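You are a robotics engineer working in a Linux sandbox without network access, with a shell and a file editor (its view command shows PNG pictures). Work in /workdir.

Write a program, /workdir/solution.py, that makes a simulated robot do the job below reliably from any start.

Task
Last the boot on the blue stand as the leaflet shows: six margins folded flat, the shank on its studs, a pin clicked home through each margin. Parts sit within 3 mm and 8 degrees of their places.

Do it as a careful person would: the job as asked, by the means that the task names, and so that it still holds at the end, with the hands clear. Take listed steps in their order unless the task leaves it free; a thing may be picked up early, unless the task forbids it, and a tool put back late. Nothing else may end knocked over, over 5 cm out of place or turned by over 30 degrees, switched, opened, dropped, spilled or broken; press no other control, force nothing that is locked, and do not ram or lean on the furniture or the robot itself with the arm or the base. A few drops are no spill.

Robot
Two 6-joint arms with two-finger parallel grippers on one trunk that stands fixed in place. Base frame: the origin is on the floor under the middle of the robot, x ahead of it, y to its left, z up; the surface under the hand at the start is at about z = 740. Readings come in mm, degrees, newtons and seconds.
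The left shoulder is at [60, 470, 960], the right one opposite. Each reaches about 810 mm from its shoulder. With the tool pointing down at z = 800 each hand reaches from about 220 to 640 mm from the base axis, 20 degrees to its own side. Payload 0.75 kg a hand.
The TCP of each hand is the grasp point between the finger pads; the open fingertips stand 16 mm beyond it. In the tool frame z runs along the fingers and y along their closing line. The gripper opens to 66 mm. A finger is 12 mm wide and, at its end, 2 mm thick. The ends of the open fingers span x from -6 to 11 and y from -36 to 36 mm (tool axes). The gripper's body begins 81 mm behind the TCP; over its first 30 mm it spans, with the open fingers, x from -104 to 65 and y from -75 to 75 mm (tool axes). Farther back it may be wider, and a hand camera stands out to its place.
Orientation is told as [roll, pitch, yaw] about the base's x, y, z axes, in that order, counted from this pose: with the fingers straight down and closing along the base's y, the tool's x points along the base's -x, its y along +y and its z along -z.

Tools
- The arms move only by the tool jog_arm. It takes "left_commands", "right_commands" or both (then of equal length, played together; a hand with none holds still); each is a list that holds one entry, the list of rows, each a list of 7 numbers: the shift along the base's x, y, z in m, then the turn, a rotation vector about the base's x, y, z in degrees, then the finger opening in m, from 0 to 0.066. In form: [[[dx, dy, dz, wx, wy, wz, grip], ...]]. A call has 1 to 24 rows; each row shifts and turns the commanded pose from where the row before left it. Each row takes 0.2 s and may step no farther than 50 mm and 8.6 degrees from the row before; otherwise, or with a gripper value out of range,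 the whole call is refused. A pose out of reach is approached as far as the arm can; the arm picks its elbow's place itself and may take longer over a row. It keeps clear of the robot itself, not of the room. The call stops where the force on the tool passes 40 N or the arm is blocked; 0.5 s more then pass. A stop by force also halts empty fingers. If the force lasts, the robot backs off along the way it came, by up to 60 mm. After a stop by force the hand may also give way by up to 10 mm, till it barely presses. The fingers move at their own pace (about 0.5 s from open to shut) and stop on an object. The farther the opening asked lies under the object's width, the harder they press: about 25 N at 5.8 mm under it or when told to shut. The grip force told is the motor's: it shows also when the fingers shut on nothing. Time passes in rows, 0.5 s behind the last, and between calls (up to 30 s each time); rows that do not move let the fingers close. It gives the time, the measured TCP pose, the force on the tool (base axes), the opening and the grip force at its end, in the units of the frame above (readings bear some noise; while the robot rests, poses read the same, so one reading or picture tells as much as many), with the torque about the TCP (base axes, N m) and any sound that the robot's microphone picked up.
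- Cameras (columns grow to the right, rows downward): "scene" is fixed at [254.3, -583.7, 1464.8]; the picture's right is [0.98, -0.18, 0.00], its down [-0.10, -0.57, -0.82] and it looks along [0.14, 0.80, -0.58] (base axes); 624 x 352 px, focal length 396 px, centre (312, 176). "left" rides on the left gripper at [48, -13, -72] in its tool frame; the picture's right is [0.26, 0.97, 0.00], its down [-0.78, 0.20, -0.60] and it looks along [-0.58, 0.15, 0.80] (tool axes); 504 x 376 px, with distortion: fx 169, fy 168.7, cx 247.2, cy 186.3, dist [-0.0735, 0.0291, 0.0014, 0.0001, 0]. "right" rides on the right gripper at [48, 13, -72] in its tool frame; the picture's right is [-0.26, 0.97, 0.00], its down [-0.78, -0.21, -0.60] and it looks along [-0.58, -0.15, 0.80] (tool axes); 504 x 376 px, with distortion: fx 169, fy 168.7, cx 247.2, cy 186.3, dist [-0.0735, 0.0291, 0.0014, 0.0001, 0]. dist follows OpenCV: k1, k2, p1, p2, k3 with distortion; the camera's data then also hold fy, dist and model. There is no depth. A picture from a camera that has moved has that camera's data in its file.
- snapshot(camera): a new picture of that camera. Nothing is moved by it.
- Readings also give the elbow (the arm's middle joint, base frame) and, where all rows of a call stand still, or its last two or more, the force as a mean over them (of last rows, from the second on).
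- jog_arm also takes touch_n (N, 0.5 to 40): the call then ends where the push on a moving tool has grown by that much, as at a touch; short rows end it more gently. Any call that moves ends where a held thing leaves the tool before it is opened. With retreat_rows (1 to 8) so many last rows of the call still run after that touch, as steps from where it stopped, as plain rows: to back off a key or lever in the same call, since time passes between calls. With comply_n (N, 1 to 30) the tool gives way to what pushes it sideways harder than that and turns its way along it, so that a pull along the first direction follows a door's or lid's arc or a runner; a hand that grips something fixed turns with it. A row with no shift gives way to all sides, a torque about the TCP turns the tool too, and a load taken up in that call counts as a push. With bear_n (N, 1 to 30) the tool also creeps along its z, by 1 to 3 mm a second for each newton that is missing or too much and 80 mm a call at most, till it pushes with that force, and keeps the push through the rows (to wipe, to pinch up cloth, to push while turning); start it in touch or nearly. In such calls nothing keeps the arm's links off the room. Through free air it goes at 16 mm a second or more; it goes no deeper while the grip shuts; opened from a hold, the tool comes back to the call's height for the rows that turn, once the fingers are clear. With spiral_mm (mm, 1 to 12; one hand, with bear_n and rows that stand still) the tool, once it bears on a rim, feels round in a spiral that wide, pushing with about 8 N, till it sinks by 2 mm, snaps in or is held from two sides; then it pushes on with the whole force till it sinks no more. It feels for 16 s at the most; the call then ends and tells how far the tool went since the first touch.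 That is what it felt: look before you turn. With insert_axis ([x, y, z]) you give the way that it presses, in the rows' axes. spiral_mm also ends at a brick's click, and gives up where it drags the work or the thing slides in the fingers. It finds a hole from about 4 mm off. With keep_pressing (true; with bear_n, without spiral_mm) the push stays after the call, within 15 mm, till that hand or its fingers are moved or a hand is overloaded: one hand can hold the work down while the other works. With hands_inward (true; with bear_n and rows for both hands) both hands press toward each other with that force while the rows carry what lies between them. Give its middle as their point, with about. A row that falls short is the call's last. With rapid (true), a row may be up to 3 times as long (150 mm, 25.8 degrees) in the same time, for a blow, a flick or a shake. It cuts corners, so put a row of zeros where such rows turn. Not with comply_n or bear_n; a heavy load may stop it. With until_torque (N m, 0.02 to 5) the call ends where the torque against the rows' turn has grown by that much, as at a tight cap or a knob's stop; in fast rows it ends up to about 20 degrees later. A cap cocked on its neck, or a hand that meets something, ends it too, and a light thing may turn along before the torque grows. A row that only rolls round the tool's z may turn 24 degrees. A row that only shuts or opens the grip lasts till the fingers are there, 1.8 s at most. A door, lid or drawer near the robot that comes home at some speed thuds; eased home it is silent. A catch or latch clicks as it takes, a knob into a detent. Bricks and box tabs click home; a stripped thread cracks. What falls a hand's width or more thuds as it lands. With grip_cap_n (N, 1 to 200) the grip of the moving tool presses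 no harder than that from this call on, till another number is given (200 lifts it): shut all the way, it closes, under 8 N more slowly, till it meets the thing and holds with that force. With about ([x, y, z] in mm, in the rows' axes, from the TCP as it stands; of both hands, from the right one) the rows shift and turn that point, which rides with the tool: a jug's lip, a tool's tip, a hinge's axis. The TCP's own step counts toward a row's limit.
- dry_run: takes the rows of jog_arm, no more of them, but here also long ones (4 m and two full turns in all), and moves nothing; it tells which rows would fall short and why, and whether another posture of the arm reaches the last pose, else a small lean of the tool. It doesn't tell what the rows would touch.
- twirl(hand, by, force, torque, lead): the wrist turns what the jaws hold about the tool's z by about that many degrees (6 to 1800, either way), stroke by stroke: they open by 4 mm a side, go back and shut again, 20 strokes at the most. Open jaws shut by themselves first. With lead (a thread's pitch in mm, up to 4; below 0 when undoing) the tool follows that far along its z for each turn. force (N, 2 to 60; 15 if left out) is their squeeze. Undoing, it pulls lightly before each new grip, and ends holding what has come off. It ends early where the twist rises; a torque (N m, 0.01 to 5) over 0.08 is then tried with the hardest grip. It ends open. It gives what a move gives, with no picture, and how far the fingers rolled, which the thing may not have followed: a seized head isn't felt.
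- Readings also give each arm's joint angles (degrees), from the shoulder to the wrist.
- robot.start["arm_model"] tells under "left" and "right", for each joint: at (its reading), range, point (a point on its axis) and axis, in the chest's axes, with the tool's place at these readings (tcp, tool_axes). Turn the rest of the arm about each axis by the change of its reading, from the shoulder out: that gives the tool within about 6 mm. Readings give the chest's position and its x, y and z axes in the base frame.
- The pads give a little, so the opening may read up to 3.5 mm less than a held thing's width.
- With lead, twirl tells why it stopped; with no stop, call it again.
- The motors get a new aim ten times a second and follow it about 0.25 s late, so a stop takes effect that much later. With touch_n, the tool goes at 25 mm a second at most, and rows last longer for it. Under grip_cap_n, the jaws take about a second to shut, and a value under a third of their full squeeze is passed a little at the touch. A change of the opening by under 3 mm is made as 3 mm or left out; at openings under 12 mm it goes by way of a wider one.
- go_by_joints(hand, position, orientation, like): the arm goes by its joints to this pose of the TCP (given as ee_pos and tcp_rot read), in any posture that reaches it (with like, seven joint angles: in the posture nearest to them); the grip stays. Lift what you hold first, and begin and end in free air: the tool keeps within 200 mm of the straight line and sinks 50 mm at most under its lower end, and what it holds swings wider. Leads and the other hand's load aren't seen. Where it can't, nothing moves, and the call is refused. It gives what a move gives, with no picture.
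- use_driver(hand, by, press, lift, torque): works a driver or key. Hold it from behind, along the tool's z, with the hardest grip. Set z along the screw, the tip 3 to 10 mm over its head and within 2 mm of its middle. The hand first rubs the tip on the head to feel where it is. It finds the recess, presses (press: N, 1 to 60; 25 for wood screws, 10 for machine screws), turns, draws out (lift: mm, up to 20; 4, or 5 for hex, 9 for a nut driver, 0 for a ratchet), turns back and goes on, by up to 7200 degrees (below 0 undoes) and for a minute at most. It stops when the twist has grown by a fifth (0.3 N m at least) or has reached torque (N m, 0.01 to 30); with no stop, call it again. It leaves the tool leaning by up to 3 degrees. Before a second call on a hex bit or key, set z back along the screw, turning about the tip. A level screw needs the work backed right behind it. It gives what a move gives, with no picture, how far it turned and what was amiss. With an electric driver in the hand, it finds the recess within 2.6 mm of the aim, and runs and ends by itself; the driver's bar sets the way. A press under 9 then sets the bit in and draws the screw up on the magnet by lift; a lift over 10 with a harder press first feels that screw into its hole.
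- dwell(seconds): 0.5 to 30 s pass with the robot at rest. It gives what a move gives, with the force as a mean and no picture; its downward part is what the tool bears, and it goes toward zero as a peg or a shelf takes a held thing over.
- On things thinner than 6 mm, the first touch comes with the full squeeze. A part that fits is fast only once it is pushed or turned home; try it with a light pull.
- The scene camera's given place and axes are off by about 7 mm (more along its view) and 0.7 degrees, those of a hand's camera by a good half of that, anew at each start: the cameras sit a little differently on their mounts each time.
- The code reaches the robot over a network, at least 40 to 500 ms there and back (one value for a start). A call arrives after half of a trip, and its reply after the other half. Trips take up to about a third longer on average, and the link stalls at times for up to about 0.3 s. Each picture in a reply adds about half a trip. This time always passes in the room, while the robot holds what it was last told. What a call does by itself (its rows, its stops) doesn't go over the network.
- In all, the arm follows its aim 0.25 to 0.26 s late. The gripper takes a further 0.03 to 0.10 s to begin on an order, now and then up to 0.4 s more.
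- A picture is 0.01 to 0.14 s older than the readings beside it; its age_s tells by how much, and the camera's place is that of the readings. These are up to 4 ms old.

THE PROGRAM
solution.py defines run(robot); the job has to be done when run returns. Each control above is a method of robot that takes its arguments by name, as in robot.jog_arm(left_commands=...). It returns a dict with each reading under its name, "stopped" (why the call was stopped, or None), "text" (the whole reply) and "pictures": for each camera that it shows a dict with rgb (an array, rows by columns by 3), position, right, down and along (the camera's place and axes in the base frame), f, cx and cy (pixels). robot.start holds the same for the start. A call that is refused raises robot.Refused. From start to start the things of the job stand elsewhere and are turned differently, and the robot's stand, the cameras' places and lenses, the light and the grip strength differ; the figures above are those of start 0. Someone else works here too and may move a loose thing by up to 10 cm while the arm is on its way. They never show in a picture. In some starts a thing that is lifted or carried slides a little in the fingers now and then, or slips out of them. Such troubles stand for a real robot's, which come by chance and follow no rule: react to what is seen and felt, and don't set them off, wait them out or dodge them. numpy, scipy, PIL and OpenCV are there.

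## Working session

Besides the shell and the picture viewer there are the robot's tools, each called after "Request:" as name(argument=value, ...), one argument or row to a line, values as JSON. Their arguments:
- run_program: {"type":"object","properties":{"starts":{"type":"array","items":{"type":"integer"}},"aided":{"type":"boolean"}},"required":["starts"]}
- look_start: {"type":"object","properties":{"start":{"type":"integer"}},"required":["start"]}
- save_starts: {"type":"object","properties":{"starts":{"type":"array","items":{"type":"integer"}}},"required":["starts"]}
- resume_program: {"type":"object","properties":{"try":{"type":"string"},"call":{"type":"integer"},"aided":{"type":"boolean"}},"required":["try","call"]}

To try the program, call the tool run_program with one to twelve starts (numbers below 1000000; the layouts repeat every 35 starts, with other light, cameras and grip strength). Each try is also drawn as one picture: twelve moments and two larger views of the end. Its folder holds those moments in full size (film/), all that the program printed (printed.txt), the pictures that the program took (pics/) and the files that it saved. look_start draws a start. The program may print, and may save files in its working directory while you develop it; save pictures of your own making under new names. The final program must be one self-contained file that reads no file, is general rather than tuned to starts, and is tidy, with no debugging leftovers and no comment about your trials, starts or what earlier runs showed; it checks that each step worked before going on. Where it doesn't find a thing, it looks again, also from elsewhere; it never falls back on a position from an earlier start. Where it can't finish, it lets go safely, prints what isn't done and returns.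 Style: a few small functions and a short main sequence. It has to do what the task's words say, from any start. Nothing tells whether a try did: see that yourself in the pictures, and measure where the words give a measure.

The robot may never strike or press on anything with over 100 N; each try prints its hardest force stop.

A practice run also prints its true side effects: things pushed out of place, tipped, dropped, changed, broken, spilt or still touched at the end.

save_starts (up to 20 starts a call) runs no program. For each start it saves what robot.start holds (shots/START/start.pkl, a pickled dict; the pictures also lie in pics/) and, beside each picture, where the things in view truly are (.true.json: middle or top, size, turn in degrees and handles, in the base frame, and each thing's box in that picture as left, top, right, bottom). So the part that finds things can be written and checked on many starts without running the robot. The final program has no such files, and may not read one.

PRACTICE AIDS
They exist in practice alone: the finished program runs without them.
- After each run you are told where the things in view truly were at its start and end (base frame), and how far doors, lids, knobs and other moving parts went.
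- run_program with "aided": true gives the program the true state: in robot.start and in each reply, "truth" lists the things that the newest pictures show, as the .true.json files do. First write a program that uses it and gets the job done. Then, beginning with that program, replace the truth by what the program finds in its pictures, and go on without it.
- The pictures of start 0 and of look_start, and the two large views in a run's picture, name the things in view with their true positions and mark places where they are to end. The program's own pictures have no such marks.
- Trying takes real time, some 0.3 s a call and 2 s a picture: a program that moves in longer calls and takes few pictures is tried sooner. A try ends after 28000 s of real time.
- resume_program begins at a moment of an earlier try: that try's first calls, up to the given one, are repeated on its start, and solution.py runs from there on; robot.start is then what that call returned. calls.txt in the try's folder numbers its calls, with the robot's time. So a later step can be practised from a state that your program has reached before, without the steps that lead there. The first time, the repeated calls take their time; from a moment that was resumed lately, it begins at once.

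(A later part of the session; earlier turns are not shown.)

Request:
run_program(
  starts=[38,45,56,35],
  aided=true,
)

```text
start 38: the program ran to its end; ended at 1162 s after 657 calls; force stops 0; side effects: none; picture: runs/018_start38/film.png
truly, at the start (base frame, mm): steel shank middle [493.0, -70.0, 762.0], turned -90.0 degrees; red lasting pin middle [341.0, -69.0, 746.0], turned -125.0 degrees; red lasting pin middle [371.0, 76.0, 746.0], turned 164.0 degrees; red lasting pin middle [288.0, 126.0, 746.0], turned -6.0 degrees; red lasting pin middle [382.0, -195.0, 746.0], turned 23.0 degrees; red lasting pin middle [310.0, -169.0, 746.0], turned 146.0 degrees; red lasting pin middle [481.0, -194.0, 746.0], turned 19.0 degrees; near ball margin middle [424.0, 121.0, 926.0], turned to 77.9 degrees (shut 0.0, open 80.0); near waist margin middle [430.0, 174.0, 926.0], turned to 75.9 degrees (shut 0.0, open 80.0); near heel margin middle [434.0, 227.0, 926.0], turned to 77.1 degrees (shut 0.0, open 80.0); far ball margin middle [500.0, 121.0, 926.0], turned to 76.6 degrees (shut 0.0, open 80.0); far waist margin middle [496.0, 174.0, 926.0], turned to 74.1 degrees (shut 0.0, open 80.0); far heel margin middle [492.0, 227.0, 926.0], turned to 74.5 degrees (shut 0.0, open 80.0); pin block middle [448.0, -70.0, 750.0], turned -90.0 degrees; orange heel lift middle [460.0, -320.0, 744.0], turned -88.0 degrees
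truly, at the end (base frame, mm): steel shank middle [463.0, 193.0, 919.0], turned 90.0 degrees; red lasting pin middle [483.0, 227.0, 923.0], turned 123.0 degrees; red lasting pin middle [434.0, 121.0, 923.0], turned 118.0 degrees; red lasting pin middle [490.0, 121.0, 923.0], turned 105.0 degrees; red lasting pin middle [439.0, 175.0, 923.0], turned 106.0 degrees; red lasting pin middle [487.0, 174.0, 923.0], turned 105.0 degrees; red lasting pin middle [443.0, 226.0, 923.0], turned 103.0 degrees; near heel margin middle [441.0, 227.0, 917.0], turned to -0.0 degrees (shut 0.0, open 80.0); brown heel lift middle [369.0, -410.0, 744.0], turned -100.0 degrees; orange flannel middle [404.0, 559.0, 759.0], its own corners [[318.0, 555.0, 741.0], [412.0, 491.0, 742.0], [508.0, 558.0, 742.0], [342.0, 647.0, 745.0]], 30% lying open; press bar middle [338.0, -595.0, 746.0], turned -90.0 degrees; far heel margin middle [485.0, 227.0, 917.0], turned to -0.0 degrees (shut 0.0, open 80.0); near waist margin middle [437.0, 173.0, 917.0], turned to -0.0 degrees (shut 0.0, open 80.0); far waist margin middle [489.0, 173.0, 917.0], turned to -0.0 degrees (shut 0.0, open 80.0); orange heel lift middle [460.0, -320.0, 744.0], turned -88.0 degrees; near ball margin middle [432.0, 121.0, 917.0], turned to -0.0 degrees (shut 0.0, open 80.0)
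truly, parts that move: near ball margin turns from 0 (shut) to 80 (open) degrees: 77.9 at the start, -0 to 77.9 on the way, -0 at the end; near waist margin turns from 0 (shut) to 80 (open) degrees: 75.9 at the start, -0 to 75.9 on the way, -0 at the end; near heel margin turns from 0 (shut) to 80 (open) degrees: 77.1 at the start, -0 to 77.1 on the way, -0 at the end; far ball margin turns from 0 (shut) to 80 (open) degrees: 76.6 at the start, -0 to 76.6 on the way, -0 at the end; far waist margin turns from 0 (shut) to 80 (open) degrees: 74.1 at the start, -0 to 74.1 on the way, -0 at the end; far heel margin turns from 0 (shut) to 80 (open) degrees: 74.5 at the start, -0 to 74.5 on the way, -0 at the end
 ] 
[626 1112s]   touch left [739.9, 739.9]
[629 1116s] take left h80 t-35 w10.8 held [ 3.1  0.  12.5] a35 TRUE [313.0, -104.0, 746.0] y-10.0 t90
[633 1128s] spot_pin v93 by [0.  0.2 0. ] at [443.7 228.4 956.9] TRUE [444.0, 225.0, 957.0] y100.0 t1
[646 1142s] TEXT ['heard: snap']
[647 1143s] pin_sinks True h-89 t54 from [ 1.  -0.3] to [0.2 0.5] 6:7.0 9:4.6 12:3.6 15:1.7 18:-0.8 18:-0.9
[656 1158s] final [[20.6, 53.0, 12.1], [23.9, -0.5, 12.3], [-24.2, 0.6, 12.7], [-19.9, 52.1, 13.2], [27.1, -52.9, 12.4], [-28.7, -54.2, 10.9]]
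[657 1162s] DONE
[657 1162s] END real 717 s, cpu 32 s, 97 pictures

start 45: the program ran to its end; ended at 1036 s after 569 calls; force stops 0; side effects: none; picture: runs/018_start45/film.png
truly, at the start (base frame, mm): steel shank middle [493.0, -70.0, 762.0], turned -90.0 degrees; red lasting pin middle [292.0, 126.0, 746.0], turned -141.0 degrees; red lasting pin middle [402.0, -150.0, 746.0], turned 13.0 degrees; red lasting pin middle [392.0, -212.0, 746.0], turned 13.0 degrees; red lasting pin middle [360.0, -93.0, 746.0], turned -36.0 degrees; red lasting pin middle [380.0, 71.0, 746.0], turned -153.0 degrees; red lasting pin middle [582.0, -56.0, 746.0], turned 104.0 degrees; near ball margin middle [424.0, 121.0, 926.0], turned to 77.9 degrees (shut 0.0, open 80.0); near waist margin middle [430.0, 174.0, 926.0], turned to 75.9 degrees (shut 0.0, open 80.0); near heel margin middle [434.0, 227.0, 926.0], turned to 77.1 degrees (shut 0.0, open 80.0); far ball margin middle [500.0, 121.0, 926.0], turned to 76.6 degrees (shut 0.0, open 80.0); far waist margin middle [496.0, 174.0, 926.0], turned to 74.1 degrees (shut 0.0, open 80.0); far heel margin middle [492.0, 227.0, 926.0], turned to 74.5 degrees (shut 0.0, open 80.0); pin block middle [448.0, -70.0, 750.0], turned -90.0 degrees; orange heel lift middle [460.0, -320.0, 744.0], turned -88.0 degrees
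truly, at the end (base frame, mm): steel shank middle [463.0, 194.0, 919.0], turned 90.0 degrees; red lasting pin middle [490.0, 121.0, 923.0], turned 82.0 degrees; red lasting pin middle [439.0, 174.0, 923.0], turned 101.0 degrees; red lasting pin middle [434.0, 121.0, 923.0], turned 121.0 degrees; red lasting pin middle [487.0, 174.0, 923.0], turned 79.0 degrees; red lasting pin middle [483.0, 227.0, 923.0], turned 100.0 degrees; red lasting pin middle [443.0, 227.0, 923.0], turned 101.0 degrees; near heel margin middle [441.0, 227.0, 917.0], turned to -0.0 degrees (shut 0.0, open 80.0); brown heel lift middle [369.0, -410.0, 744.0], turned -100.0 degrees; far heel margin middle [485.0, 227.0, 917.0], turned to -0.0 degrees (shut 0.0, open 80.0); press bar middle [338.0, -595.0, 746.0], turned -90.0 degrees; near waist margin middle [437.0, 173.0, 917.0], turned to -0.0 degrees (shut 0.0, open 80.0); far waist margin middle [489.0, 173.0, 917.0], turned to -0.0 degrees (shut 0.0, open 80.0); orange heel lift middle [460.0, -320.0, 744.0], turned -88.0 degrees; near ball margin middle [432.0, 121.0, 917.0], turned to -0.0 degrees (shut 0.0, open 80.0); cream heel lift middle [550.0, -411.0, 744.0], turned -100.0 degrees
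truly, parts that move: near ball margin turns from 0 (shut) to 80 (open) degrees: 77.9 at the start, -0 to 77.9 on the way, -0 at the end; near waist margin turns from 0 (shut) to 80 (open) degrees: 75.9 at the start, -0 to 75.9 on the way, -0 at the end; near heel margin turns from 0 (shut) to 80 (open) degrees: 77.1 at the start, -0 to 77.1 on the way, -0 at the end; far ball margin turns from 0 (shut) to 80 (open) degrees: 76.6 at the start, -0 to 76.6 on the way, -0 at the end; far waist margin turns from 0 (shut) to 80 (open) degrees: 74.1 at the start, -0 to 74.1 on the way, -0 at the end; far heel margin turns from 0 (shut) to 80 (open) degrees: 74.5 at the start, -0 to 74.5 on the way, -0 at the end
[ 0.7 -0.2  0. ] 
[543 994s]   touch left [740.9, 740.9]
[546 998s] take left h-80 t-35 w10.5 held [ 2.5  0.  11.8] a35 TRUE [313.0, 163.0, 746.0] y-170.0 t90
[549 1006s] spot_pin v75 by [-0.5  0.3  0. ] at [438.2 228.7 957.1] TRUE [444.0, 224.0, 957.0] y100.0 t1
[558 1016s] TEXT ['heard: snap']
[559 1017s] pin_sinks True h-89 t55 from [0.4 0.7] to [0.1 0.8] 6:6.0 9:4.1 12:0.8 12:-0.5
[568 1032s] final [[24.0, -0.7, 12.5], [-23.7, -0.1, 13.0], [20.6, 53.2, 12.6], [-20.1, 53.0, 14.1], [26.7, -52.3, 13.3], [-28.9, -54.6, 11.4]]
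[569 1036s] DONE
[569 1036s] END real 641 s, cpu 29 s, 79 pictures

start 56: the program ran to its end; ended at 929 s after 524 calls; force stops 1, the hardest at 40 N; side effects: none; picture: runs/018_start56/film.png
truly, at the start (base frame, mm): steel shank middle [443.0, 80.0, 762.0], turned -90.0 degrees; red lasting pin middle [466.0, -50.0, 746.0], turned 123.0 degrees; red lasting pin middle [271.0, 30.0, 746.0], turned -81.0 degrees; red lasting pin middle [326.0, 216.0, 746.0], turned -178.0 degrees; red lasting pin middle [265.0, 216.0, 746.0], turned -160.0 degrees; red lasting pin middle [450.0, -3.0, 746.0], turned 20.0 degrees; red lasting pin middle [415.0, -51.0, 746.0], turned -112.0 degrees; near heel margin middle [384.0, 377.0, 926.0], turned to 77.1 degrees (shut 0.0, open 80.0); near waist margin middle [380.0, 324.0, 926.0], turned to 75.9 degrees (shut 0.0, open 80.0); far heel margin middle [442.0, 377.0, 926.0], turned to 74.5 degrees (shut 0.0, open 80.0); far waist margin middle [446.0, 324.0, 926.0], turned to 74.1 degrees (shut 0.0, open 80.0); near ball margin middle [374.0, 271.0, 926.0], turned to 77.9 degrees (shut 0.0, open 80.0); far ball margin middle [450.0, 271.0, 926.0], turned to 76.6 degrees (shut 0.0, open 80.0); pin block middle [398.0, 80.0, 750.0], turned -90.0 degrees; orange heel lift middle [410.0, -170.0, 744.0], turned -88.0 degrees; brown heel lift middle [319.0, -260.0, 744.0], turned -100.0 degrees
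truly, at the end (base frame, mm): steel shank middle [413.0, 344.0, 919.0], turned 90.0 degrees; red lasting pin middle [393.0, 377.0, 923.0], turned 127.0 degrees; red lasting pin middle [440.0, 271.0, 923.0], turned 93.0 degrees; red lasting pin middle [433.0, 377.0, 923.0], turned 99.0 degrees; red lasting pin middle [437.0, 324.0, 923.0], turned 37.0 degrees; red lasting pin middle [389.0, 324.0, 923.0], turned 75.0 degrees; red lasting pin middle [384.0, 271.0, 923.0], turned 98.0 degrees; near heel margin middle [391.0, 377.0, 917.0], turned to -0.0 degrees (shut 0.0, open 80.0); far heel margin middle [436.0, 377.0, 917.0], turned to -0.0 degrees (shut 0.0, open 80.0); near waist margin middle [387.0, 323.0, 917.0], turned to -0.0 degrees (shut 0.0, open 80.0); far waist margin middle [439.0, 323.0, 917.0], turned to -0.0 degrees (shut 0.0, open 80.0); near ball margin middle [382.0, 271.0, 917.0], turned to -0.0 degrees (shut 0.0, open 80.0); far ball margin middle [443.0, 271.0, 917.0], turned to -0.0 degrees (shut 0.0, open 80.0); press bar middle [288.0, -445.0, 746.0], turned -90.0 degrees; orange heel lift middle [319.0, -630.0, 744.0], turned -83.0 degrees; brown heel lift middle [319.0, -260.0, 744.0], turned -100.0 degrees
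truly, parts that move: near heel margin turns from 0 (shut) to 80 (open) degrees: 77.1 at the start, -0 to 77.1 on the way, -0 at the end; near waist margin turns from 0 (shut) to 80 (open) degrees: 75.9 at the start, -0 to 75.9 on the way, -0 at the end; far heel margin turns from 0 (shut) to 80 (open) degrees: 74.5 at the start, -0 to 74.5 on the way, -0 at the end; far waist margin turns from 0 (shut) to 80 (open) degrees: 74.1 at the start, -0 to 74.1 on the way, -0 at the end; near ball margin turns from 0 (shut) to 80 (open) degrees: 77.9 at the start, -0 to 77.9 on the way, -0 at the end; far ball margin turns from 0 (shut) to 80 (open) degrees: 76.6 at the start, -0 to 76.6 on the way, -0 at the end
0.] 
[493 877s]   touch left [741.3, 741.2]
[496 882s] take left h-180 t-35 w10.2 held [ 4.7  0.  13. ] a35 TRUE [402.0, -6.0, 746.0] y91.0 t90
[499 890s] spot_pin v68 by [-0.7 -0.2  0. ] at [399.3 372.4 962.8] TRUE [393.0, 373.0, 962.0] y127.0 t1
[513 907s] TEXT ['heard: snap']
[514 908s] pin_sinks True h-89 t55 from [0. 1.] to [-0.1  1. ] 6:7.8 9:5.8 12:5.1 15:4.3 18:3.5 21:0.9 21:-0.1
[523 925s] final [[23.9, -0.8, 12.4], [-24.0, -0.9, 12.6], [20.3, 52.6, 12.6], [-28.0, -56.0, 10.9], [27.0, -53.8, 12.5], [-20.2, 52.8, 12.9]]
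[524 929s] DONE
[524 929s] END real 592 s, cpu 27 s, 72 pictures

start 35: the program ran to its end; ended at 1669 s after 831 calls; force stops 0; side effects: none; picture: runs/018_start35/film.png
truly, at the start (base frame, mm): steel shank middle [493.0, 30.0, 762.0], turned -90.0 degrees; red lasting pin middle [311.0, 7.0, 746.0], turned 82.0 degrees; red lasting pin middle [383.0, -58.0, 746.0], turned 104.0 degrees; red lasting pin middle [324.0, 117.0, 746.0], turned -60.0 degrees; red lasting pin middle [454.0, -105.0, 746.0], turned -177.0 degrees; red lasting pin middle [297.0, 186.0, 746.0], turned 150.0 degrees; near ball margin middle [424.0, 221.0, 926.0], turned to 77.9 degrees (shut 0.0, open 80.0); near waist margin middle [430.0, 274.0, 926.0], turned to 75.9 degrees (shut 0.0, open 80.0); near heel margin middle [434.0, 327.0, 926.0], turned to 77.1 degrees (shut 0.0, open 80.0); far ball margin middle [500.0, 221.0, 926.0], turned to 76.6 degrees (shut 0.0, open 80.0); far waist margin middle [496.0, 274.0, 926.0], turned to 74.1 degrees (shut 0.0, open 80.0); far heel margin middle [492.0, 327.0, 926.0], turned to 74.5 degrees (shut 0.0, open 80.0); pin block middle [448.0, 30.0, 750.0], turned -90.0 degrees; orange heel lift middle [460.0, -220.0, 744.0], turned -88.0 degrees; brown heel lift middle [369.0, -310.0, 744.0], turned -100.0 degrees
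truly, at the end (base frame, mm): steel shank middle [463.0, 294.0, 919.0], turned 90.0 degrees; red lasting pin middle [487.0, 274.0, 923.0], turned 107.0 degrees; red lasting pin middle [443.0, 327.0, 923.0], turned -11.0 degrees; red lasting pin middle [434.0, 221.0, 923.0], turned 115.0 degrees; red lasting pin middle [483.0, 327.0, 923.0], turned 84.0 degrees; red lasting pin middle [439.0, 274.0, 923.0], turned 97.0 degrees; red lasting pin middle [491.0, 221.0, 923.0], turned 98.0 degrees; near heel margin middle [441.0, 327.0, 917.0], turned to -0.0 degrees (shut 0.0, open 80.0); far heel margin middle [486.0, 327.0, 917.0], turned to -0.0 degrees (shut 0.0, open 80.0); near waist margin middle [437.0, 273.0, 917.0], turned to -0.0 degrees (shut 0.0, open 80.0); press bar middle [338.0, -495.0, 746.0], turned -90.0 degrees; far waist margin middle [489.0, 273.0, 917.0], turned to -0.0 degrees (shut 0.0, open 80.0); near ball margin middle [432.0, 221.0, 917.0], turned to -0.0 degrees (shut 0.0, open 80.0); far ball margin middle [493.0, 221.0, 917.0], turned to -0.0 degrees (shut 0.0, open 80.0); brown heel lift middle [369.0, -310.0, 744.0], turned -100.0 degrees; orange heel lift middle [369.0, -680.0, 744.0], turned -83.0 degrees
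truly, parts that move: near ball margin turns from 0 (shut) to 80 (open) degrees: 77.9 at the start, -0 to 77.9 on the way, -0 at the end; near waist margin turns from 0 (shut) to 80 (open) degrees: 75.9 at the start, -0 to 75.9 on the way, -0 at the end; near heel margin turns from 0 (shut) to 80 (open) degrees: 77.1 at the start, -0 to 77.1 on the way, -0 at the end; far ball margin turns from 0 (shut) to 80 (open) degrees: 76.6 at the start, -0 to 76.6 on the way, -0 at the end; far waist margin turns from 0 (shut) to 80 (open) degrees: 74.1 at the start, -0 to 74.1 on the way, -0 at the end; far heel margin turns from 0 (shut) to 80 (open) degrees: 74.5 at the start, -0 to 74.5 on the way, -0 at the end
]   touch left [741.6, 741.6]
[803 1620s] take left h-121 t-35 w10.7 held [ 3.6 -0.  12.3] a35 TRUE [349.0, 152.0, 746.0] y-29.0 t90
[806 1627s] spot_pin v151 by [-0.5 -0.3 -0. ] at [445.7 326.4 955.6] TRUE [443.0, 325.0, 956.0] y-10.0 t0
[820 1646s] TEXT ['heard: snap']
[821 1647s] pin_sinks True h-90 t55 from [-0.  -0.3] to [0.  0.5] 6:8.4 9:5.7 12:4.6 15:3.8 18:3.4 21:-0.6 21:-0.7
[830 1665s] final [[-24.1, -0.7, 12.5], [23.8, -0.1, 14.0], [20.6, 52.4, 12.2], [-20.4, 52.8, 13.4], [27.8, -54.1, 11.8], [-29.5, -54.3, 12.4]]
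[831 1669s] DONE
[831 1669s] END real 975 s, cpu 40 s, 155 pictures
```

```bash
cd /workdir && ls && ls runs dev src && cat mk.sh && cat src/t2.py src/dbg.py
```

```text
dev
mk.sh
mont.py
pics
runs
shots
solution.py
src
src_v1
start0
tab.py
up.py
v
dev:
V.pkl
a10.py
a11.py
a12.py
a13.py
a14.py
a2.py
a3.py
a3b.py
a4.py
a5.py
a6.py
a7.py
a8.py
a9.py
b1.py
b10.py
b11.py
b2.py
b3.py
b4.py
b5.py
b6.py
b7.py
b8.py
b9.py
c1.py
cam.py
core.py
dry.py
e1.py
e10.py
e2.py
e3.py
e4.py
e5.py
e6.py
e7.py
e8.py
e9.py
ed.py
kin.py
lay.py
m1.py
m2.py
off.py
plot.py
r1.py
r2.py
s1.py
s2.py
s3.py
sh.py
sum.sh
xlib.py

runs:
002_start1
004_start0
005_start0
005_start1
006_start0
006_start2
007_start0
008_start0
009_start0
010_start0
011_start0
012_start0
013_start0
014_start35
014_start36
014_start37
014_start38
015_start35
015_start38
016_start35
017_start38
017_start45
017_start56
018_start35
018_start38
018_start45
018_start56

src:
dbg.py
lib.py
p1_arm.py
p2_room.py
p3_see.py
p4_cal.py
p5_find.py
p6_handle.py
p7_job.py
t1.py
t2.py
#!/bin/sh
cd /workdir && cat src/p[0-9]*.py > src/lib.py && cat src/lib.py src/dbg.py "$@" > solution.py && python -c "import ast;ast.parse(open('solution.py').read())"
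def traced(name, show):
    f = globals()[name]
    @functools.wraps(f)
    def g(*a, **k):
        try: r = f(*a, **k)
        except Trouble as e:
            note('  TROUBLE in', name, e); raise
        t = show(r, *a, **k)
        if t is not None: note(name, t)
        return r
    globals()[name] = g; return g
def ps(p): return '%s y%.0f e%.0f' % (p.at.round(1), bearing(p.axes[:, 0]), np.arcsin(np.clip(p.axes[2, 0], -1, 1)) / RAD)
def truth(word, at):
    T = [t for t in STATE['truth'] or [] if word in t['name']]
    if not T: return ''
    t = min(T, key=lambda t: norm(t['centre'] - at)); return 'TRUE %s y%s t%s' % (t['centre'], t['yaw'], t['tilt'])
def att(t): return 'h%.0f t%.0f' % (bearing(np.cross(t.axes[:, 1], UP)), np.arcsin(np.clip(-t.axes[2, 0], -1, 1)) / RAD)
def vk(): return 'v%d' % (len(LOG['views']) - 1)
traced('calibrate', lambda r, room: '%s %s boot %s' % (room.left.error, room.right.error, ps(room.boot)))
traced('survey', lambda r, room, views: '%s shank %s pins %s' % (vk(), ps(room.shank), np.array(room.pins).round().tolist()))
traced('fold', lambda r, room, k: None if r else '%d NOT LOW' % k)
traced('covered', lambda r, room, v, k: None if r else '%d NOT COVERED' % k)
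traced('fold_side', lambda r, room, m: '%s %s' % (vk(), [t['now'] for t in STATE['truth'] or [] if 'now' in t]))
traced('fit_pin', lambda r, blobs, at: None if r[1] < 0.7 else 'miss %.2f %s' % (r[1], ps(r[0])))
_bs = best_shank
def best_shank(views, *a, **k):
    r = _bs(views, *a, **k); note('  best_shank', len(views), '%.2f' % r[0], ps(r[1])); return r
_sh = shaft
def shaft(v, p): r = _sh(v, p); STATE.setdefault('sh', []).append(round(float(r), 2)); return r
def pop(k): return STATE.pop(k, None)
traced('locate_pin', lambda r, room, at: '%s %s shaft %s %s' % (vk(), ps(r), pop('sh'), truth('lasting pin', r.at)))
traced('locate_shank', lambda r, room, s: '%s %s %s' % (vk(), ps(r), truth('shank', r.at)))
traced('spot_pin', lambda r, v, p, ax: '%s by %s %s' % (vk(), ((r.at - p.at) @ p.axes).round(1), '' if not v.arm.held else 'at %s %s' % (r(np.array([6., 0, 0])).round(1), truth('lasting pin', r.at))))
traced('spot_shank', lambda r, v, p, ax: '%s by %s' % (vk(), ((r.at - p.at) @ p.axes).round(1)))
PIN = PIN._replace(spot=spot_pin); SHANK = SHANK._replace(spot=spot_shank, locate=locate_shank)
traced('take', lambda r, arm, room, kind, part, tool: '%s %s w%.1f held %s a%.0f %s' % (arm.side, att(tool), arm.width, arm.held.at.round(1), lean(arm.held), truth(kind.name.replace('pin', 'lasting pin'), arm.tool.at)))
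traced('lay_down', lambda r, arm, room: '%s %s %s' % (arm.side, att(arm.tool), ps(r)))
traced('cheapest', lambda r, o, t: None if r[0] < 12 else 'cost %.1f (%s)' % (r[0], t))
traced('press_on', lambda r, room, at, f: ' '.join('%d:%.1f' % (f, y - at[2]) for f, y in pop('pr') or []))
traced('studs_show', lambda r, room, v: 'v%d %s' % (v.k, r))
traced('shank_sinks', lambda r, arm, p, z: '%s %.1f at %s' % (r, arm.tool(p)[2] - z, (arm.tool(p) - ROOM[0].boot(SEAT))[:2].round(1)))
_press, _touch = Arm.press, Arm.touch
def press(s, force, point, ahead=0.5): _press(s, force, point, ahead); STATE.setdefault('pr', []).append((round(float(-force[2])), s.tool(point)[2]))
def touch(s, point, force=6.):
    pop('pr'); r = _touch(s, point, force); note('  touch', s.side, [round(float(z), 1) for _, z in pop('pr')]); return r
Arm.press, Arm.touch = press, touch
_ps = pin_sinks
def pin_sinks(arm, p, z):
    pop('pr'); h = ROOM[0].boot(DOTS[next_hole(ROOM[0])]); a = arm.tool(p) - h; r = _ps(arm, p, z)
    note('pin_sinks', r, att(arm.tool), 'from', a[:2].round(1), 'to', (arm.tool(p) - h)[:2].round(1), ' '.join('%d:%.1f' % (f, y - z) for f, y in pop('pr'))); return r
for n in ('set_pin', 'set_shank', 'look_round', 'free_hands'): traced(n, lambda *a, **k: None)
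ROOM = []
def main(robot):
    room = Room(robot); ROOM.append(room); LOG['room'] = st = {}
    views = calibrate(room); LOG['boot'] = tuple(room.boot); LOG['pins'] = list(room.pins)
    survey(room, views)
    fold_side(room, [0, 1, 2]); fold_side(room, [3, 4, 5]); room.folded = True
    persist(set_shank, room)
    for _ in range(6): persist(set_pin, room)
    views = list(boot_views(room))
    note('final', np.array([room.boot.inverse()(p) for p in triangulate(views) if p[2] > 900]).round(1).tolist())
    for arm in room.arms: park(arm, room)
    note('DONE')
run = guard(main)
# ---- development harness (not part of the final program)
import pickle, time, signal, traceback, functools
np.set_printoptions(precision=2, suppress=True, linewidth=190)
LOG = dict(views=[], moves=[], notes=[], start=None)
STATE = dict(truth=None, clock=0., calls=0, t0=time.time(), arms={})
def note(*a): print('[%d %.0fs]' % (STATE['calls'], STATE['clock']), *a)
class Spy:
    def __init__(s, robot): s.r = robot; s.start = robot.start; s.Refused = robot.Refused
    def jog_arm(s, **kw):
        r = s.r.jog_arm(**kw); STATE['calls'] += 1; STATE['clock'] = r['clock']; side = list(kw)[0].split('_')[0]
        extra = [k for k in r['text'].split('\n') if k.split(':')[0].split('_')[0].split(' ')[0] not in ('clock', 'left', 'right', 'chest', 'stops') or 'short' in k]
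        if extra: note('TEXT', str(extra)[:260])
        STATE['force'] = r[side + '_wrist_force']; STATE['reply'] = r
        return r
    def snapshot(s, camera):
        r = s.r.snapshot(camera=camera); STATE['calls'] += 1; STATE['truth'] = r.get('truth'); STATE['pic'] = r['pictures'][camera]; return r
_read, _snap, _init = Arm.read, Arm.snap, Arm.__init__
def init(s, robot, side): _init(s, robot, side); STATE['arms'][side] = s
def read(s, r):
    _read(s, r)
    if hasattr(s, 'aim'): LOG['moves'].append(dict(side=s.side, call=STATE['calls'], aim=s.aim.copy(), raw=s.raw.copy(), error=s.error.copy(), force=np.array(r[s.side + '_wrist_force']), torque=np.array(r[s.side + '_wrist_torque']), width=s.width, opening=s.opening, way=s.way.copy()))
def snap(s):
    v = _snap(s); import sys; v.k = len(LOG['views']); f = sys._getframe(1)
    pic = dict(STATE['pic']); pic['rgb'] = cv2.imencode('.png', np.ascontiguousarray(pic['rgb']))[1]
    LOG['views'].append(dict(side=s.side, call=STATE['calls'], raw=s.raw.copy(), error=s.error.copy(), mount=tuple(s.mount), pic=pic, truth=STATE['truth'], width=s.width, by=f.f_code.co_name + '<' + f.f_back.f_code.co_name))
    return v
Arm.read, Arm.snap, Arm.__init__ = read, snap, init
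def guard(main):
    def run(robot):
        def bang(*a): raise KeyboardInterrupt('watchdog')
        signal.signal(signal.SIGALRM, bang); signal.alarm(3000)
        LOG['start'] = robot.start.get('truth')
        try: main(Spy(robot))
        except BaseException: print(traceback.format_exc())
        note('END real %.0f s, cpu %.0f s, %d pictures' % (time.time() - STATE['t0'], time.process_time(), len(LOG['views'])))
        LOG['errors'] = {k: a.error for k, a in STATE['arms'].items()}
        pickle.dump(LOG, open('log.pkl', 'wb')); print(' ' * 1900)
    return run
```

```bash
cd /workdir && cat src/p1_arm.py src/p2_room.py
```

```text
"""Last the boot: fold six margins, set the shank on its studs, click six pins home.

Lengths are in mm, angles in degrees, forces in N. The arms first calibrate themselves with
their hand cameras; everything is then looked at again just before it is touched.
"""
from collections import namedtuple
from heapq import heappop, heappush
from itertools import combinations, product

import cv2
import numpy as np
from scipy import linalg, ndimage, optimize

RAD = np.pi / 180
ORIGIN, UP = np.zeros(3), np.array([0, 0, 1.])
TABLE, RAILS, SOLE = 740., 762., 916.      # heights of the table, of the shank on its rails and of the insole


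class Trouble(Exception):
    """A step did not come off."""


# ---------------------------------------------------------------- geometry

def rx(a):
    c, s = np.cos(a * RAD), np.sin(a * RAD)
    return np.array([[1, 0, 0], [0, c, -s], [0, s, c]])


def ry(a):
    c, s = np.cos(a * RAD), np.sin(a * RAD)
    return np.array([[c, 0, s], [0, 1, 0], [-s, 0, c]])


def rz(a):
    c, s = np.cos(a * RAD), np.sin(a * RAD)
    return np.array([[c, -s, 0], [s, c, 0], [0, 0, 1]])


def turn(vector):
    return cv2.Rodrigues(np.asarray(vector, float) * RAD)[0]


def rotvec(R):
    return cv2.Rodrigues(R)[0].ravel() / RAD


def norm(v):
    return np.linalg.norm(v, axis=-1)


def unit(v):
    return np.asarray(v, float) / norm(v)[..., None]


def bearing(v):
    return np.arctan2(v[1], v[0]) / RAD


def attitude(heading, tilt):
    """Tool axes with a level closing line; tilt > 0 leans the fingertips ahead, camera side low."""
    return rz(heading) @ ry(-tilt) @ np.diag([-1., 1., -1.])


class Pose(namedtuple('Pose', 'at axes')):
    """A place and three axes (the columns). A part's first axis runs along it, a pin's to its point."""

    def __call__(self, local):
        return self.at + np.asarray(local, float) @ self.axes.T

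    def __mul__(self, other):
        return Pose(self(other.at), self.axes @ other.axes)

    def inverse(self):
        return Pose(-self.at @ self.axes, self.axes.T)

    def moved(self, shift):
        return Pose(self.at + shift, self.axes)


# ---------------------------------------------------------------- the arms

SHOULDER = {'left': np.array([60, 470, 960.]), 'right': np.array([60, -470, 960.])}
UPPER, BEND, FORE, HAND = 305.94, 11.31, 300., 199.8
FLANGE = np.array([[0, 0, 1.], [0, 1, 0], [-1, 0, 0]])
LOW, HIGH = np.array([[-170, -100, 8, -160, 8, -168.], [170, 72, 150, 160, 120, 168.]])
SOFT = np.array([0.5, 0.26, 0.15, 1., 0.3, 1.])      # degrees that each joint gives per N m
TIP = np.array([3.4, 0, 16.])                        # middle of the fingers' ends, tool frame
TIP_EDGE = np.array([4.9, 0, 0])                     # from there to a fingertip's corner


def chain(shoulder, q):
    """The tool's pose, and a point and the direction of each joint's axis."""
    waist = rz(q[0])
    forearm = waist @ ry(q[1] + q[2] - 90)
    rolled = forearm @ rx(q[3])
    axes = rolled @ ry(q[4]) @ rx(q[5]) @ FLANGE
    elbow = shoulder + UPPER * (waist @ ry(q[1] + BEND))[:, 2]
    wrist = elbow + FORE * forearm[:, 0]
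    return (Pose(wrist + HAND * axes[:, 2], axes), np.array([shoulder, shoulder, elbow, wrist, wrist, wrist]),
            np.array([UP, waist[:, 1], waist[:, 1], forearm[:, 0], rolled[:, 1], axes[:, 2]]))


def jacobian(q, point=(0, 0, 0)):
    tool, places, axes = chain(ORIGIN, q)
    return np.vstack([np.cross(axes, tool(point) - places).T * RAD, axes.T])


def joints_for(shoulder, tool):
    """Joint angles for a tool pose; None if it is out of reach."""
    w = tool([0, 0, -HAND]) - shoulder
    d = norm(w)
    if not 120 < d < UPPER + FORE - 6:
        return None
    waist = bearing(w)
    upper = (np.arctan2(norm(w[:2]), w[2]) - np.arccos((UPPER**2 + d**2 - FORE**2) / (2 * UPPER * d))) / RAD - BEND
    elbow = np.arccos((d**2 - UPPER**2 - FORE**2) / (2 * UPPER * FORE)) / RAD + BEND
    M = (rz(waist) @ ry(upper + elbow - 90)).T @ tool.axes @ FLANGE.T
    q = np.array([waist, upper, elbow, bearing([-M[2, 0], M[1, 0]]),
                  np.arccos(np.clip(M[0, 0], -1, 1)) / RAD, bearing([M[0, 2], M[0, 1]])])
    return q if (q > LOW).all() and (q < HIGH).all() else None


def slack(q):
    """How far each joint's aim lies from where it rests, and its play in friction to either side."""
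    tool, places, _ = chain(ORIGIN, q)
    load = 9.81e-3 * norm((0.74 * places[2] + 1.21 * places[3] + 76 * tool.axes[:, 2])[:2])
    return (np.array([0, -0.05 - 0.13 * load, -0.1, 0, 0, 0]),
            np.array([0.13, 0.5 + 0.08 * load, 0.45, 0.17, 0.24, 0.13]))


def corner(tool):
    """The lower corner of the fingers' ends, tool frame."""
    return TIP - np.sign(tool.axes[2, 0]) * TIP_EDGE


def placed(point, at, axes):
    """The tool pose with these axes that has this point of the tool at that place."""
    return Pose(at - axes @ point, axes)


class Arm:
    """One arm. `error` is its calibration: joint offsets, the camera's shift and turn, the shoulder's shift."""

    def __init__(self, robot, side):
        self.robot, self.side = robot, side
        self.error, self.opening, self.way = np.zeros(15), 66., np.zeros(6)
        self.kind, self.held = None, None        # what it carries, and that part's pose in the tool frame
        self.clicks = 0
        self.read(robot.start)
        self.aim = self.raw + slack(self.raw)[0]
        picture = robot.start['pictures'][side]
        U, _, V = np.linalg.svd(np.array([picture['right'], picture['down'], picture['along']]).T)
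        self.mount = Pose(np.array([48.4, -12.6 if side == 'left' else 12.6, -72.4]), self.tool.axes.T @ U @ V)

    @property
    def q(self):
        return self.raw + self.error[:6]

    @property
    def shoulder(self):
        return SHOULDER[self.side] + self.error[12:]

    @property
    def tool(self):
        return chain(self.shoulder, self.q)[0]

    def read(self, reply):
        side = self.side
        q = np.delete(reply[side + '_joint angles'], 2) * ([-1, 1, 1, -1, 1, -1] if side == 'left' else 1)
        tool, J = chain(SHOULDER[side], q)[0], jacobian(q)
        roll, pitch, yaw = reply[side + '_tcp_rot']
        axes = rz(yaw) @ ry(pitch) @ rx(roll) @ attitude(0, 0)
        miss = np.r_[reply[side + '_ee_pos'] - tool.at, rotvec(axes @ tool.axes.T)]
        self.raw = q + np.linalg.solve(J.T @ J + np.eye(6), J.T @ miss)
        self.width = reply[side + '_gripper_width']
        text = reply.get('text', '')
        self.stopped, self.clicked = reply.get('stopped') or 'out of reach' in text, 'heard: snap' in text
        self.clicks += self.clicked

    def send(self, aims, hold=0):
        """Lead the motors through these joint aims, then stand still for some rows."""
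        rows, last = [], chain(ORIGIN, self.aim)[0]
        for aim in aims:
            tool = chain(ORIGIN, aim)[0]
            shift, spin = tool.at - last.at, rotvec(tool.axes @ last.axes.T)
            n = int(max(norm(shift) / 48, norm(spin) / 8.3)) + 1
            rows += [[*map(float, shift / n / 1000), *map(float, spin / n), self.opening / 1000]] * n
            last, self.aim = tool, aim
        rows += [[0.] * 6 + [self.opening / 1000]] * hold
        for first in range(0, len(rows), 24):
            self.read(self.robot.jog_arm(**{self.side + '_commands': [rows[first:first + 24]]}))
            if self.stopped:
                self.aim = self.raw.copy()
                return

    def follow(self, path, hold=0, touching=False):
        """Go through these joint angles, aiming ahead of each joint by its sag and friction."""
        before, reached, aim, aims = self.q, self.q, self.aim, []
        for q in path:
            sag, play = slack(q)
            moves = np.abs(q - reached) > 0.05
            self.way = np.where(moves, np.sign(q - reached), self.way)
            reached = np.where(moves, q, reached)
            aim = np.where(moves, q - self.error[:6] + sag + self.way * play, aim)
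            aims.append(aim)
        self.send(aims, hold)
        if not touching and not self.stopped:
            sag, play = slack(self.q)
            lead = self.aim - self.raw - sag
            usual = np.where(np.abs(self.q - before) > 0.15, self.way * play, lead.clip(-play, play))
            self.aim = self.aim - 0.7 * (lead - usual)

    def joints(self, tool):
        q = joints_for(self.shoulder, tool)
        if q is None:
            raise Trouble('the %s arm does not reach that far' % self.side)
        return q

    def glide(self, goal, step=6., touching=False):
        """Go to a tool pose along a straight line. A stretched arm's friction may stop it on the way."""
        for _ in range(3):
            start = self.tool.at
            n = int(norm(goal.at - start) / step) + 1
            self.follow([self.joints(Pose(start + (goal.at - start) * k / n, goal.axes)) for k in range(1, n + 1)],
                        touching=touching)
            if touching or not self.stopped:
                return

    def nudge(self, point, at, touching=False):
        """Bring a point of the tool a few mm on, sparing the stiff joints a change of direction."""
        J, miss = jacobian(self.q, point)[:3], at - self.tool(point)
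        ease = np.array([1, 0.15, 0.5, 1.5, 2, 0.3])
        for _ in range(2):
            step = ease * (J.T @ np.linalg.solve(J @ np.diag(ease) @ J.T + 0.02 * np.eye(3), miss))
            ease = ease * np.where(step * self.way < 0, [0.6, 0.05, 0.2, 0.7, 0.6, 1], 1)
        self.follow([self.q + step], touching=touching)

    def settle(self, goal, point=TIP, within=0.5):
        """Bring a point of the tool to where it is in the goal pose, in free air."""
        q = self.joints(goal)
        for _ in range(6):
            miss, askew = norm(goal(point) - self.tool(point)), norm(rotvec(goal.axes @ self.tool.axes.T))
            if miss > 4 or askew > 1.6:
                self.follow([q])
            elif miss > within:
                self.nudge(point, goal(point))
            else:
                return

    def press(self, force, point, ahead=0.5):
        """Push with a point of the tool, and go on by `ahead` if what it touches gives way."""
        J = jacobian(self.q, point)
        sag, play = slack(self.q)
        step = np.linalg.solve(J.T @ J + 1e-3 * np.eye(6), J[:3].T @ unit(force))
        self.way = np.sign(step)
        aim = self.raw + sag + (step / 0.03).clip(-1, 1) * play + step * ahead + SOFT * (J[:3].T @ force) / RAD / 1000
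        self.send([(self.aim + aim) / 2, aim], hold=1)

    def touch(self, point, force=6.):
        """Let a point of the tool sink till it rests on something. Gives its height there."""
        for _ in range(6):
            height = self.tool(point)[2]
            self.press(-force * UP, point, ahead=1.)
            if height - self.tool(point)[2] < 0.4:
                break
        return self.tool(point)[2]

    def relax(self):
        self.send([self.raw + slack(self.raw)[0]], hold=1)

    def grip(self, opening):
        if opening != self.opening:
            self.opening = float(opening)
            self.send([], hold=3)

    def snap(self):
        return View(self, self.robot.snapshot(camera=self.side)['pictures'][self.side])


# ---------------------------------------------------------------- keeping clear of things

# Balls that cover the gripper: x, y, z in the tool frame, radius, and the gap to keep.
HAND_BALLS = np.array([[-78, 0, -112, 30, 12], [-95, 0, -135, 32, 12], [-45, 0, -125, 28, 12], [0, 50, -100, 26, 12],
                       [0, -50, -100, 26, 12], [0, 0, -105, 35, 12], [46, 0, -88, 21, 12], [0, 0, -150, 35, 15]])
FINGER_BALLS = np.array([[0.8, 1, 13, 2.2, 1.5], [6, 1, 13, 2.2, 1.5], [3, 3, 4, 5, 2], [2, 8, -12, 10, 4],
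                         [0, 15, -40, 18, 8], [0, 20, -68, 23, 10]])
# Boxes: low corner, high corner, rounding. The boot, its stand and the neighbouring workplaces are told from
# the middle of the sole, toe to -y; the pin block from the middle of the shank on its rails, x along the shank.
STAND_BOXES = [([-46, -135, -66], [46, 112, 1], 20), ([-40, -10, -176], [40, 115, -40], 25),
               ([-14, -108, -176], [14, -76, -50], 10), ([-48, -150, -186], [48, 120, -167], 0),
               ([-150, -1000, -186], [150, -462, -160], 0), ([-35, -880, -186], [35, -660, -40], 0),
               ([-250, 270, -186], [300, 800, -100], 0)]
UPRIGHT_BOX = ([-42, -80, -10], [42, 80, 24], 4)
BLOCK_BOXES = [([-52, -120, -32], [52, -48, -2], 0), ([-52, -48, -32], [52, 24, -16], 0),
               ([-35, -27, -22], [-27, 27, -2], 0), ([27, -27, -22], [35, 27, -2], 0)]
# The robot's own platform, its mast and the feet of its arms, in the base frame.
BODY_BOXES = [([-400, -700, 765], [186, 700, 842], 0), ([-200, -70, 800], [70, 70, 1600], 20),
              ([-30, 380, 700], [150, 560, 1030], 80), ([-30, -560, 700], [150, -380, 1030], 80)]
PIN_BOX = ([-9, -9, -7], [9, 9, 7], 6)


class Room:
    """The two arms and what is known of the table."""

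    def __init__(self, robot):
        self.left, self.right = self.arms = Arm(robot, 'left'), Arm(robot, 'right')
        self.boot, self.block, self.shank = None, None, None
        self.pins, self.pinned = [], []      # the loose pins' places, the numbers of the holes that have a pin
        self.folded, self.seated = False, False
        self.rounds = 0                      # how often the table was surveyed anew
        self.tried, self.mishaps = [], []    # places where a pin was gone for, tool poses at which a grip went wrong

    def obstacles(self, but=None):
        """A function that tells how far points are from everything except the pin at `but`."""
        boxes = [(Pose(ORIGIN, np.eye(3)), box) for box in BODY_BOXES]
        boxes += [(self.boot, box) for box in STAND_BOXES + [UPRIGHT_BOX] * (not self.folded)] if self.boot else []
        boxes += [(self.block, box) for box in BLOCK_BOXES] if self.block else []
        pins = self.pins + [self.boot(DOTS[k] + 17 * UP) for k in self.pinned]
        boxes += [(Pose(pin, np.eye(3)), PIN_BOX) for pin in pins if but is None or norm(pin - but) > 14]
        foot = max([self.boot.at[0] + 115] + [pin[0] + 45 for pin in self.pins]) if self.boot else 560
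        middle = np.array([pose(np.add(low, high) / 2) for pose, (low, high, _) in boxes])
        axes = np.array([pose.axes for pose, _ in boxes])
        half = np.array([[np.subtract(high, low) / 2 - rounding] for _, (low, high, rounding) in boxes])
        rounding = np.array([box[2:] for _, box in boxes])

        def distance(points):
            height = points[:, 2] - TABLE
            leaflet = np.maximum(0.86 * (foot - points[:, 0]) + 0.51 * height, height - 270)
            out = np.abs((points - middle[:, None]) @ axes) - half
            to_boxes = norm(np.maximum(out, 0)) + np.minimum(out.max(2), 0) - rounding
            return np.vstack([height, leaflet, to_boxes]).min(0)
        return distance

    def overhang(self, point):
        """How far a point is too near the table's front edge for a thing that may fall."""
        return max(0., self.boot.at[0] - 165 - point[0])


def balls(arm, q, opening):
    """Middles, radii and wanted gaps of the balls that cover hand and forearm."""
    tool, places, _ = chain(arm.shoulder, q)
    finger = FINGER_BALLS + [0, opening / 2, 0, 0, 0]
    table = np.vstack([finger, finger * [1, -1, 1, 1, 1], HAND_BALLS])
    forearm = np.linspace(places[3], places[2], 7)
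    return np.vstack([tool(table[:, :3]), forearm]), np.r_[table[:, 3], [33] * 7], np.r_[table[:, 4], [15] * 7]


def stretch(arm, tool):
    return norm(tool([0, 0, -HAND]) - arm.shoulder)


def strain(arm, tool, distance, opening, margin=0.):
    """How awkward a tool pose is: stretched, near a joint's end or near an obstacle. inf if impossible."""
    q = joints_for(arm.shoulder, tool)
    if q is None:
        return np.inf
    middles, radii, wanted = balls(arm, q, opening)
    gaps = distance(middles) - radii
    if gaps.min() < margin - 3:
        return np.inf
    return ((max(0, stretch(arm, tool) - 520) / 25) ** 2 + (max(0, 30 - q[4]) / 8) ** 2 + (max(0, abs(q[3]) - 100) / 15) ** 2
            + ((np.maximum(0, 8 - np.minimum(q - LOW, HIGH - q)) / 3) ** 2).sum()
            + 4 * (np.maximum(0, 1 - (gaps - margin) / wanted) ** 2).sum())


def cheapest(options, trouble):
    """The option with the lowest cost, which is its first entry."""
    best = min(options, key=lambda option: option[0], default=[np.inf])
    if best[0] == np.inf:
        raise Trouble(trouble)
    return best


def lifted(arm, q):
    """Postures over and round this one, drawn in as far as is needed, to pass things by."""
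    tool = chain(arm.shoulder, q)[0]
    inward = unit((arm.shoulder - tool.at) * [1, 1, 0])
    found = [np.r_[q[0], -15, 95, q[3:]], np.r_[q[0], -15, 95, 0, 90, q[5]]]
    for rise, pull, aside in ((50, 0, 0), (110, 0, 0), (190, 0, 0), (20, 70, 0), (120, 90, 0), (240, 60, 0), (40, 0, 40), (40, 0, -40)):
        options = (tool.moved([pull + more, aside, rise] @ np.array([inward, np.cross(UP, inward), UP])) for more in (0, 12, 25, 50, 90))
        found += [joints_for(arm.shoulder, pose) for pose in options if stretch(arm, pose) < max(565, stretch(arm, tool))][:1]
    return [q for q in found if q is not None]


def steps(a, b):
    """Joint angles from a to b, a row's worth apart."""
    start, end = chain(ORIGIN, a)[0], chain(ORIGIN, b)[0]
    n = int(max(np.abs(b - a).max() / 6, norm(end.at - start.at) / 28, norm(rotvec(end.axes @ start.axes.T)) / 6)) + 1
    return list(np.linspace(a, b, n + 1)[1:])


def route(arm, room, goal):
    """The cheapest clear way to these joint angles, by way of other postures where that is better."""
    distance = room.obstacles()
    stops = [arm.q, goal] + lifted(arm, arm.q) + lifted(arm, goal)

    def gap(q):
        middles, radii, _ = balls(arm, q, max(arm.width, arm.opening))
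        load = distance((chain(arm.shoulder, q)[0] * arm.held)(arm.kind.ends)).min() - 3 if arm.held else np.inf
        return min((distance(middles) - radii).min(), load)
    least = min(5, gap(arm.q) - 3, gap(goal) - 3)

    def risk(path):
        gaps = np.array([gap(q) for q in path])
        overhang = sum(room.overhang(chain(arm.shoulder, q)[0].at) for q in path) if arm.held else 0
        return np.inf if gaps.min() < least else ((np.maximum(0, 30 - gaps) / 5) ** 2).sum() + overhang / 10
    queue, done = [(0, 0, False, (0, 0))], set()
    while queue:
        guess, cost, checked, way = heappop(queue)
        if way[-1] in done or cost == np.inf:
            continue
        if not checked:
            more = risk(steps(stops[way[-2]], stops[way[-1]]))
            heappush(queue, (guess + more, cost + more, True, way))
        elif way[-1] == 1:
            path = [q for i, j in zip(way[1:], way[2:]) for q in steps(stops[i], stops[j])]
            before = path[-2] if len(path) > 1 else arm.q
            return path[:-1] + [before + (goal - before) * part for part in (0.55, 0.87, 1)]
        else:
            done.add(way[-1])
            for k in set(range(len(stops))) - done:
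                further = cost + len(steps(stops[way[-1]], stops[k])) + 3
                heappush(queue, (further + len(steps(stops[k], goal)), further, False, way + (k,)))
    raise Trouble('the %s arm finds no clear way' % arm.side)


def drive(arm, room, tool):
    goal = arm.joints(tool)
    for _ in range(4):
        arm.follow(route(arm, room, goal), hold=1)
        if not arm.stopped and norm(arm.tool.at - tool.at) < 15:
            return
    raise Trouble('the %s arm is held up on its way' % arm.side)


def park(arm, room):
    home = Pose(arm.shoulder + [230, 0, 90], attitude(0, 0))
    if norm(arm.tool.at - home.at) > 40:
        drive(arm, room, home)


def travel(arm, room, tool):
    """Take the tool to a pose through free air, with the other arm out of the way."""
    park(room.right if arm is room.left else room.left, room)
    drive(arm, room, tool)
```

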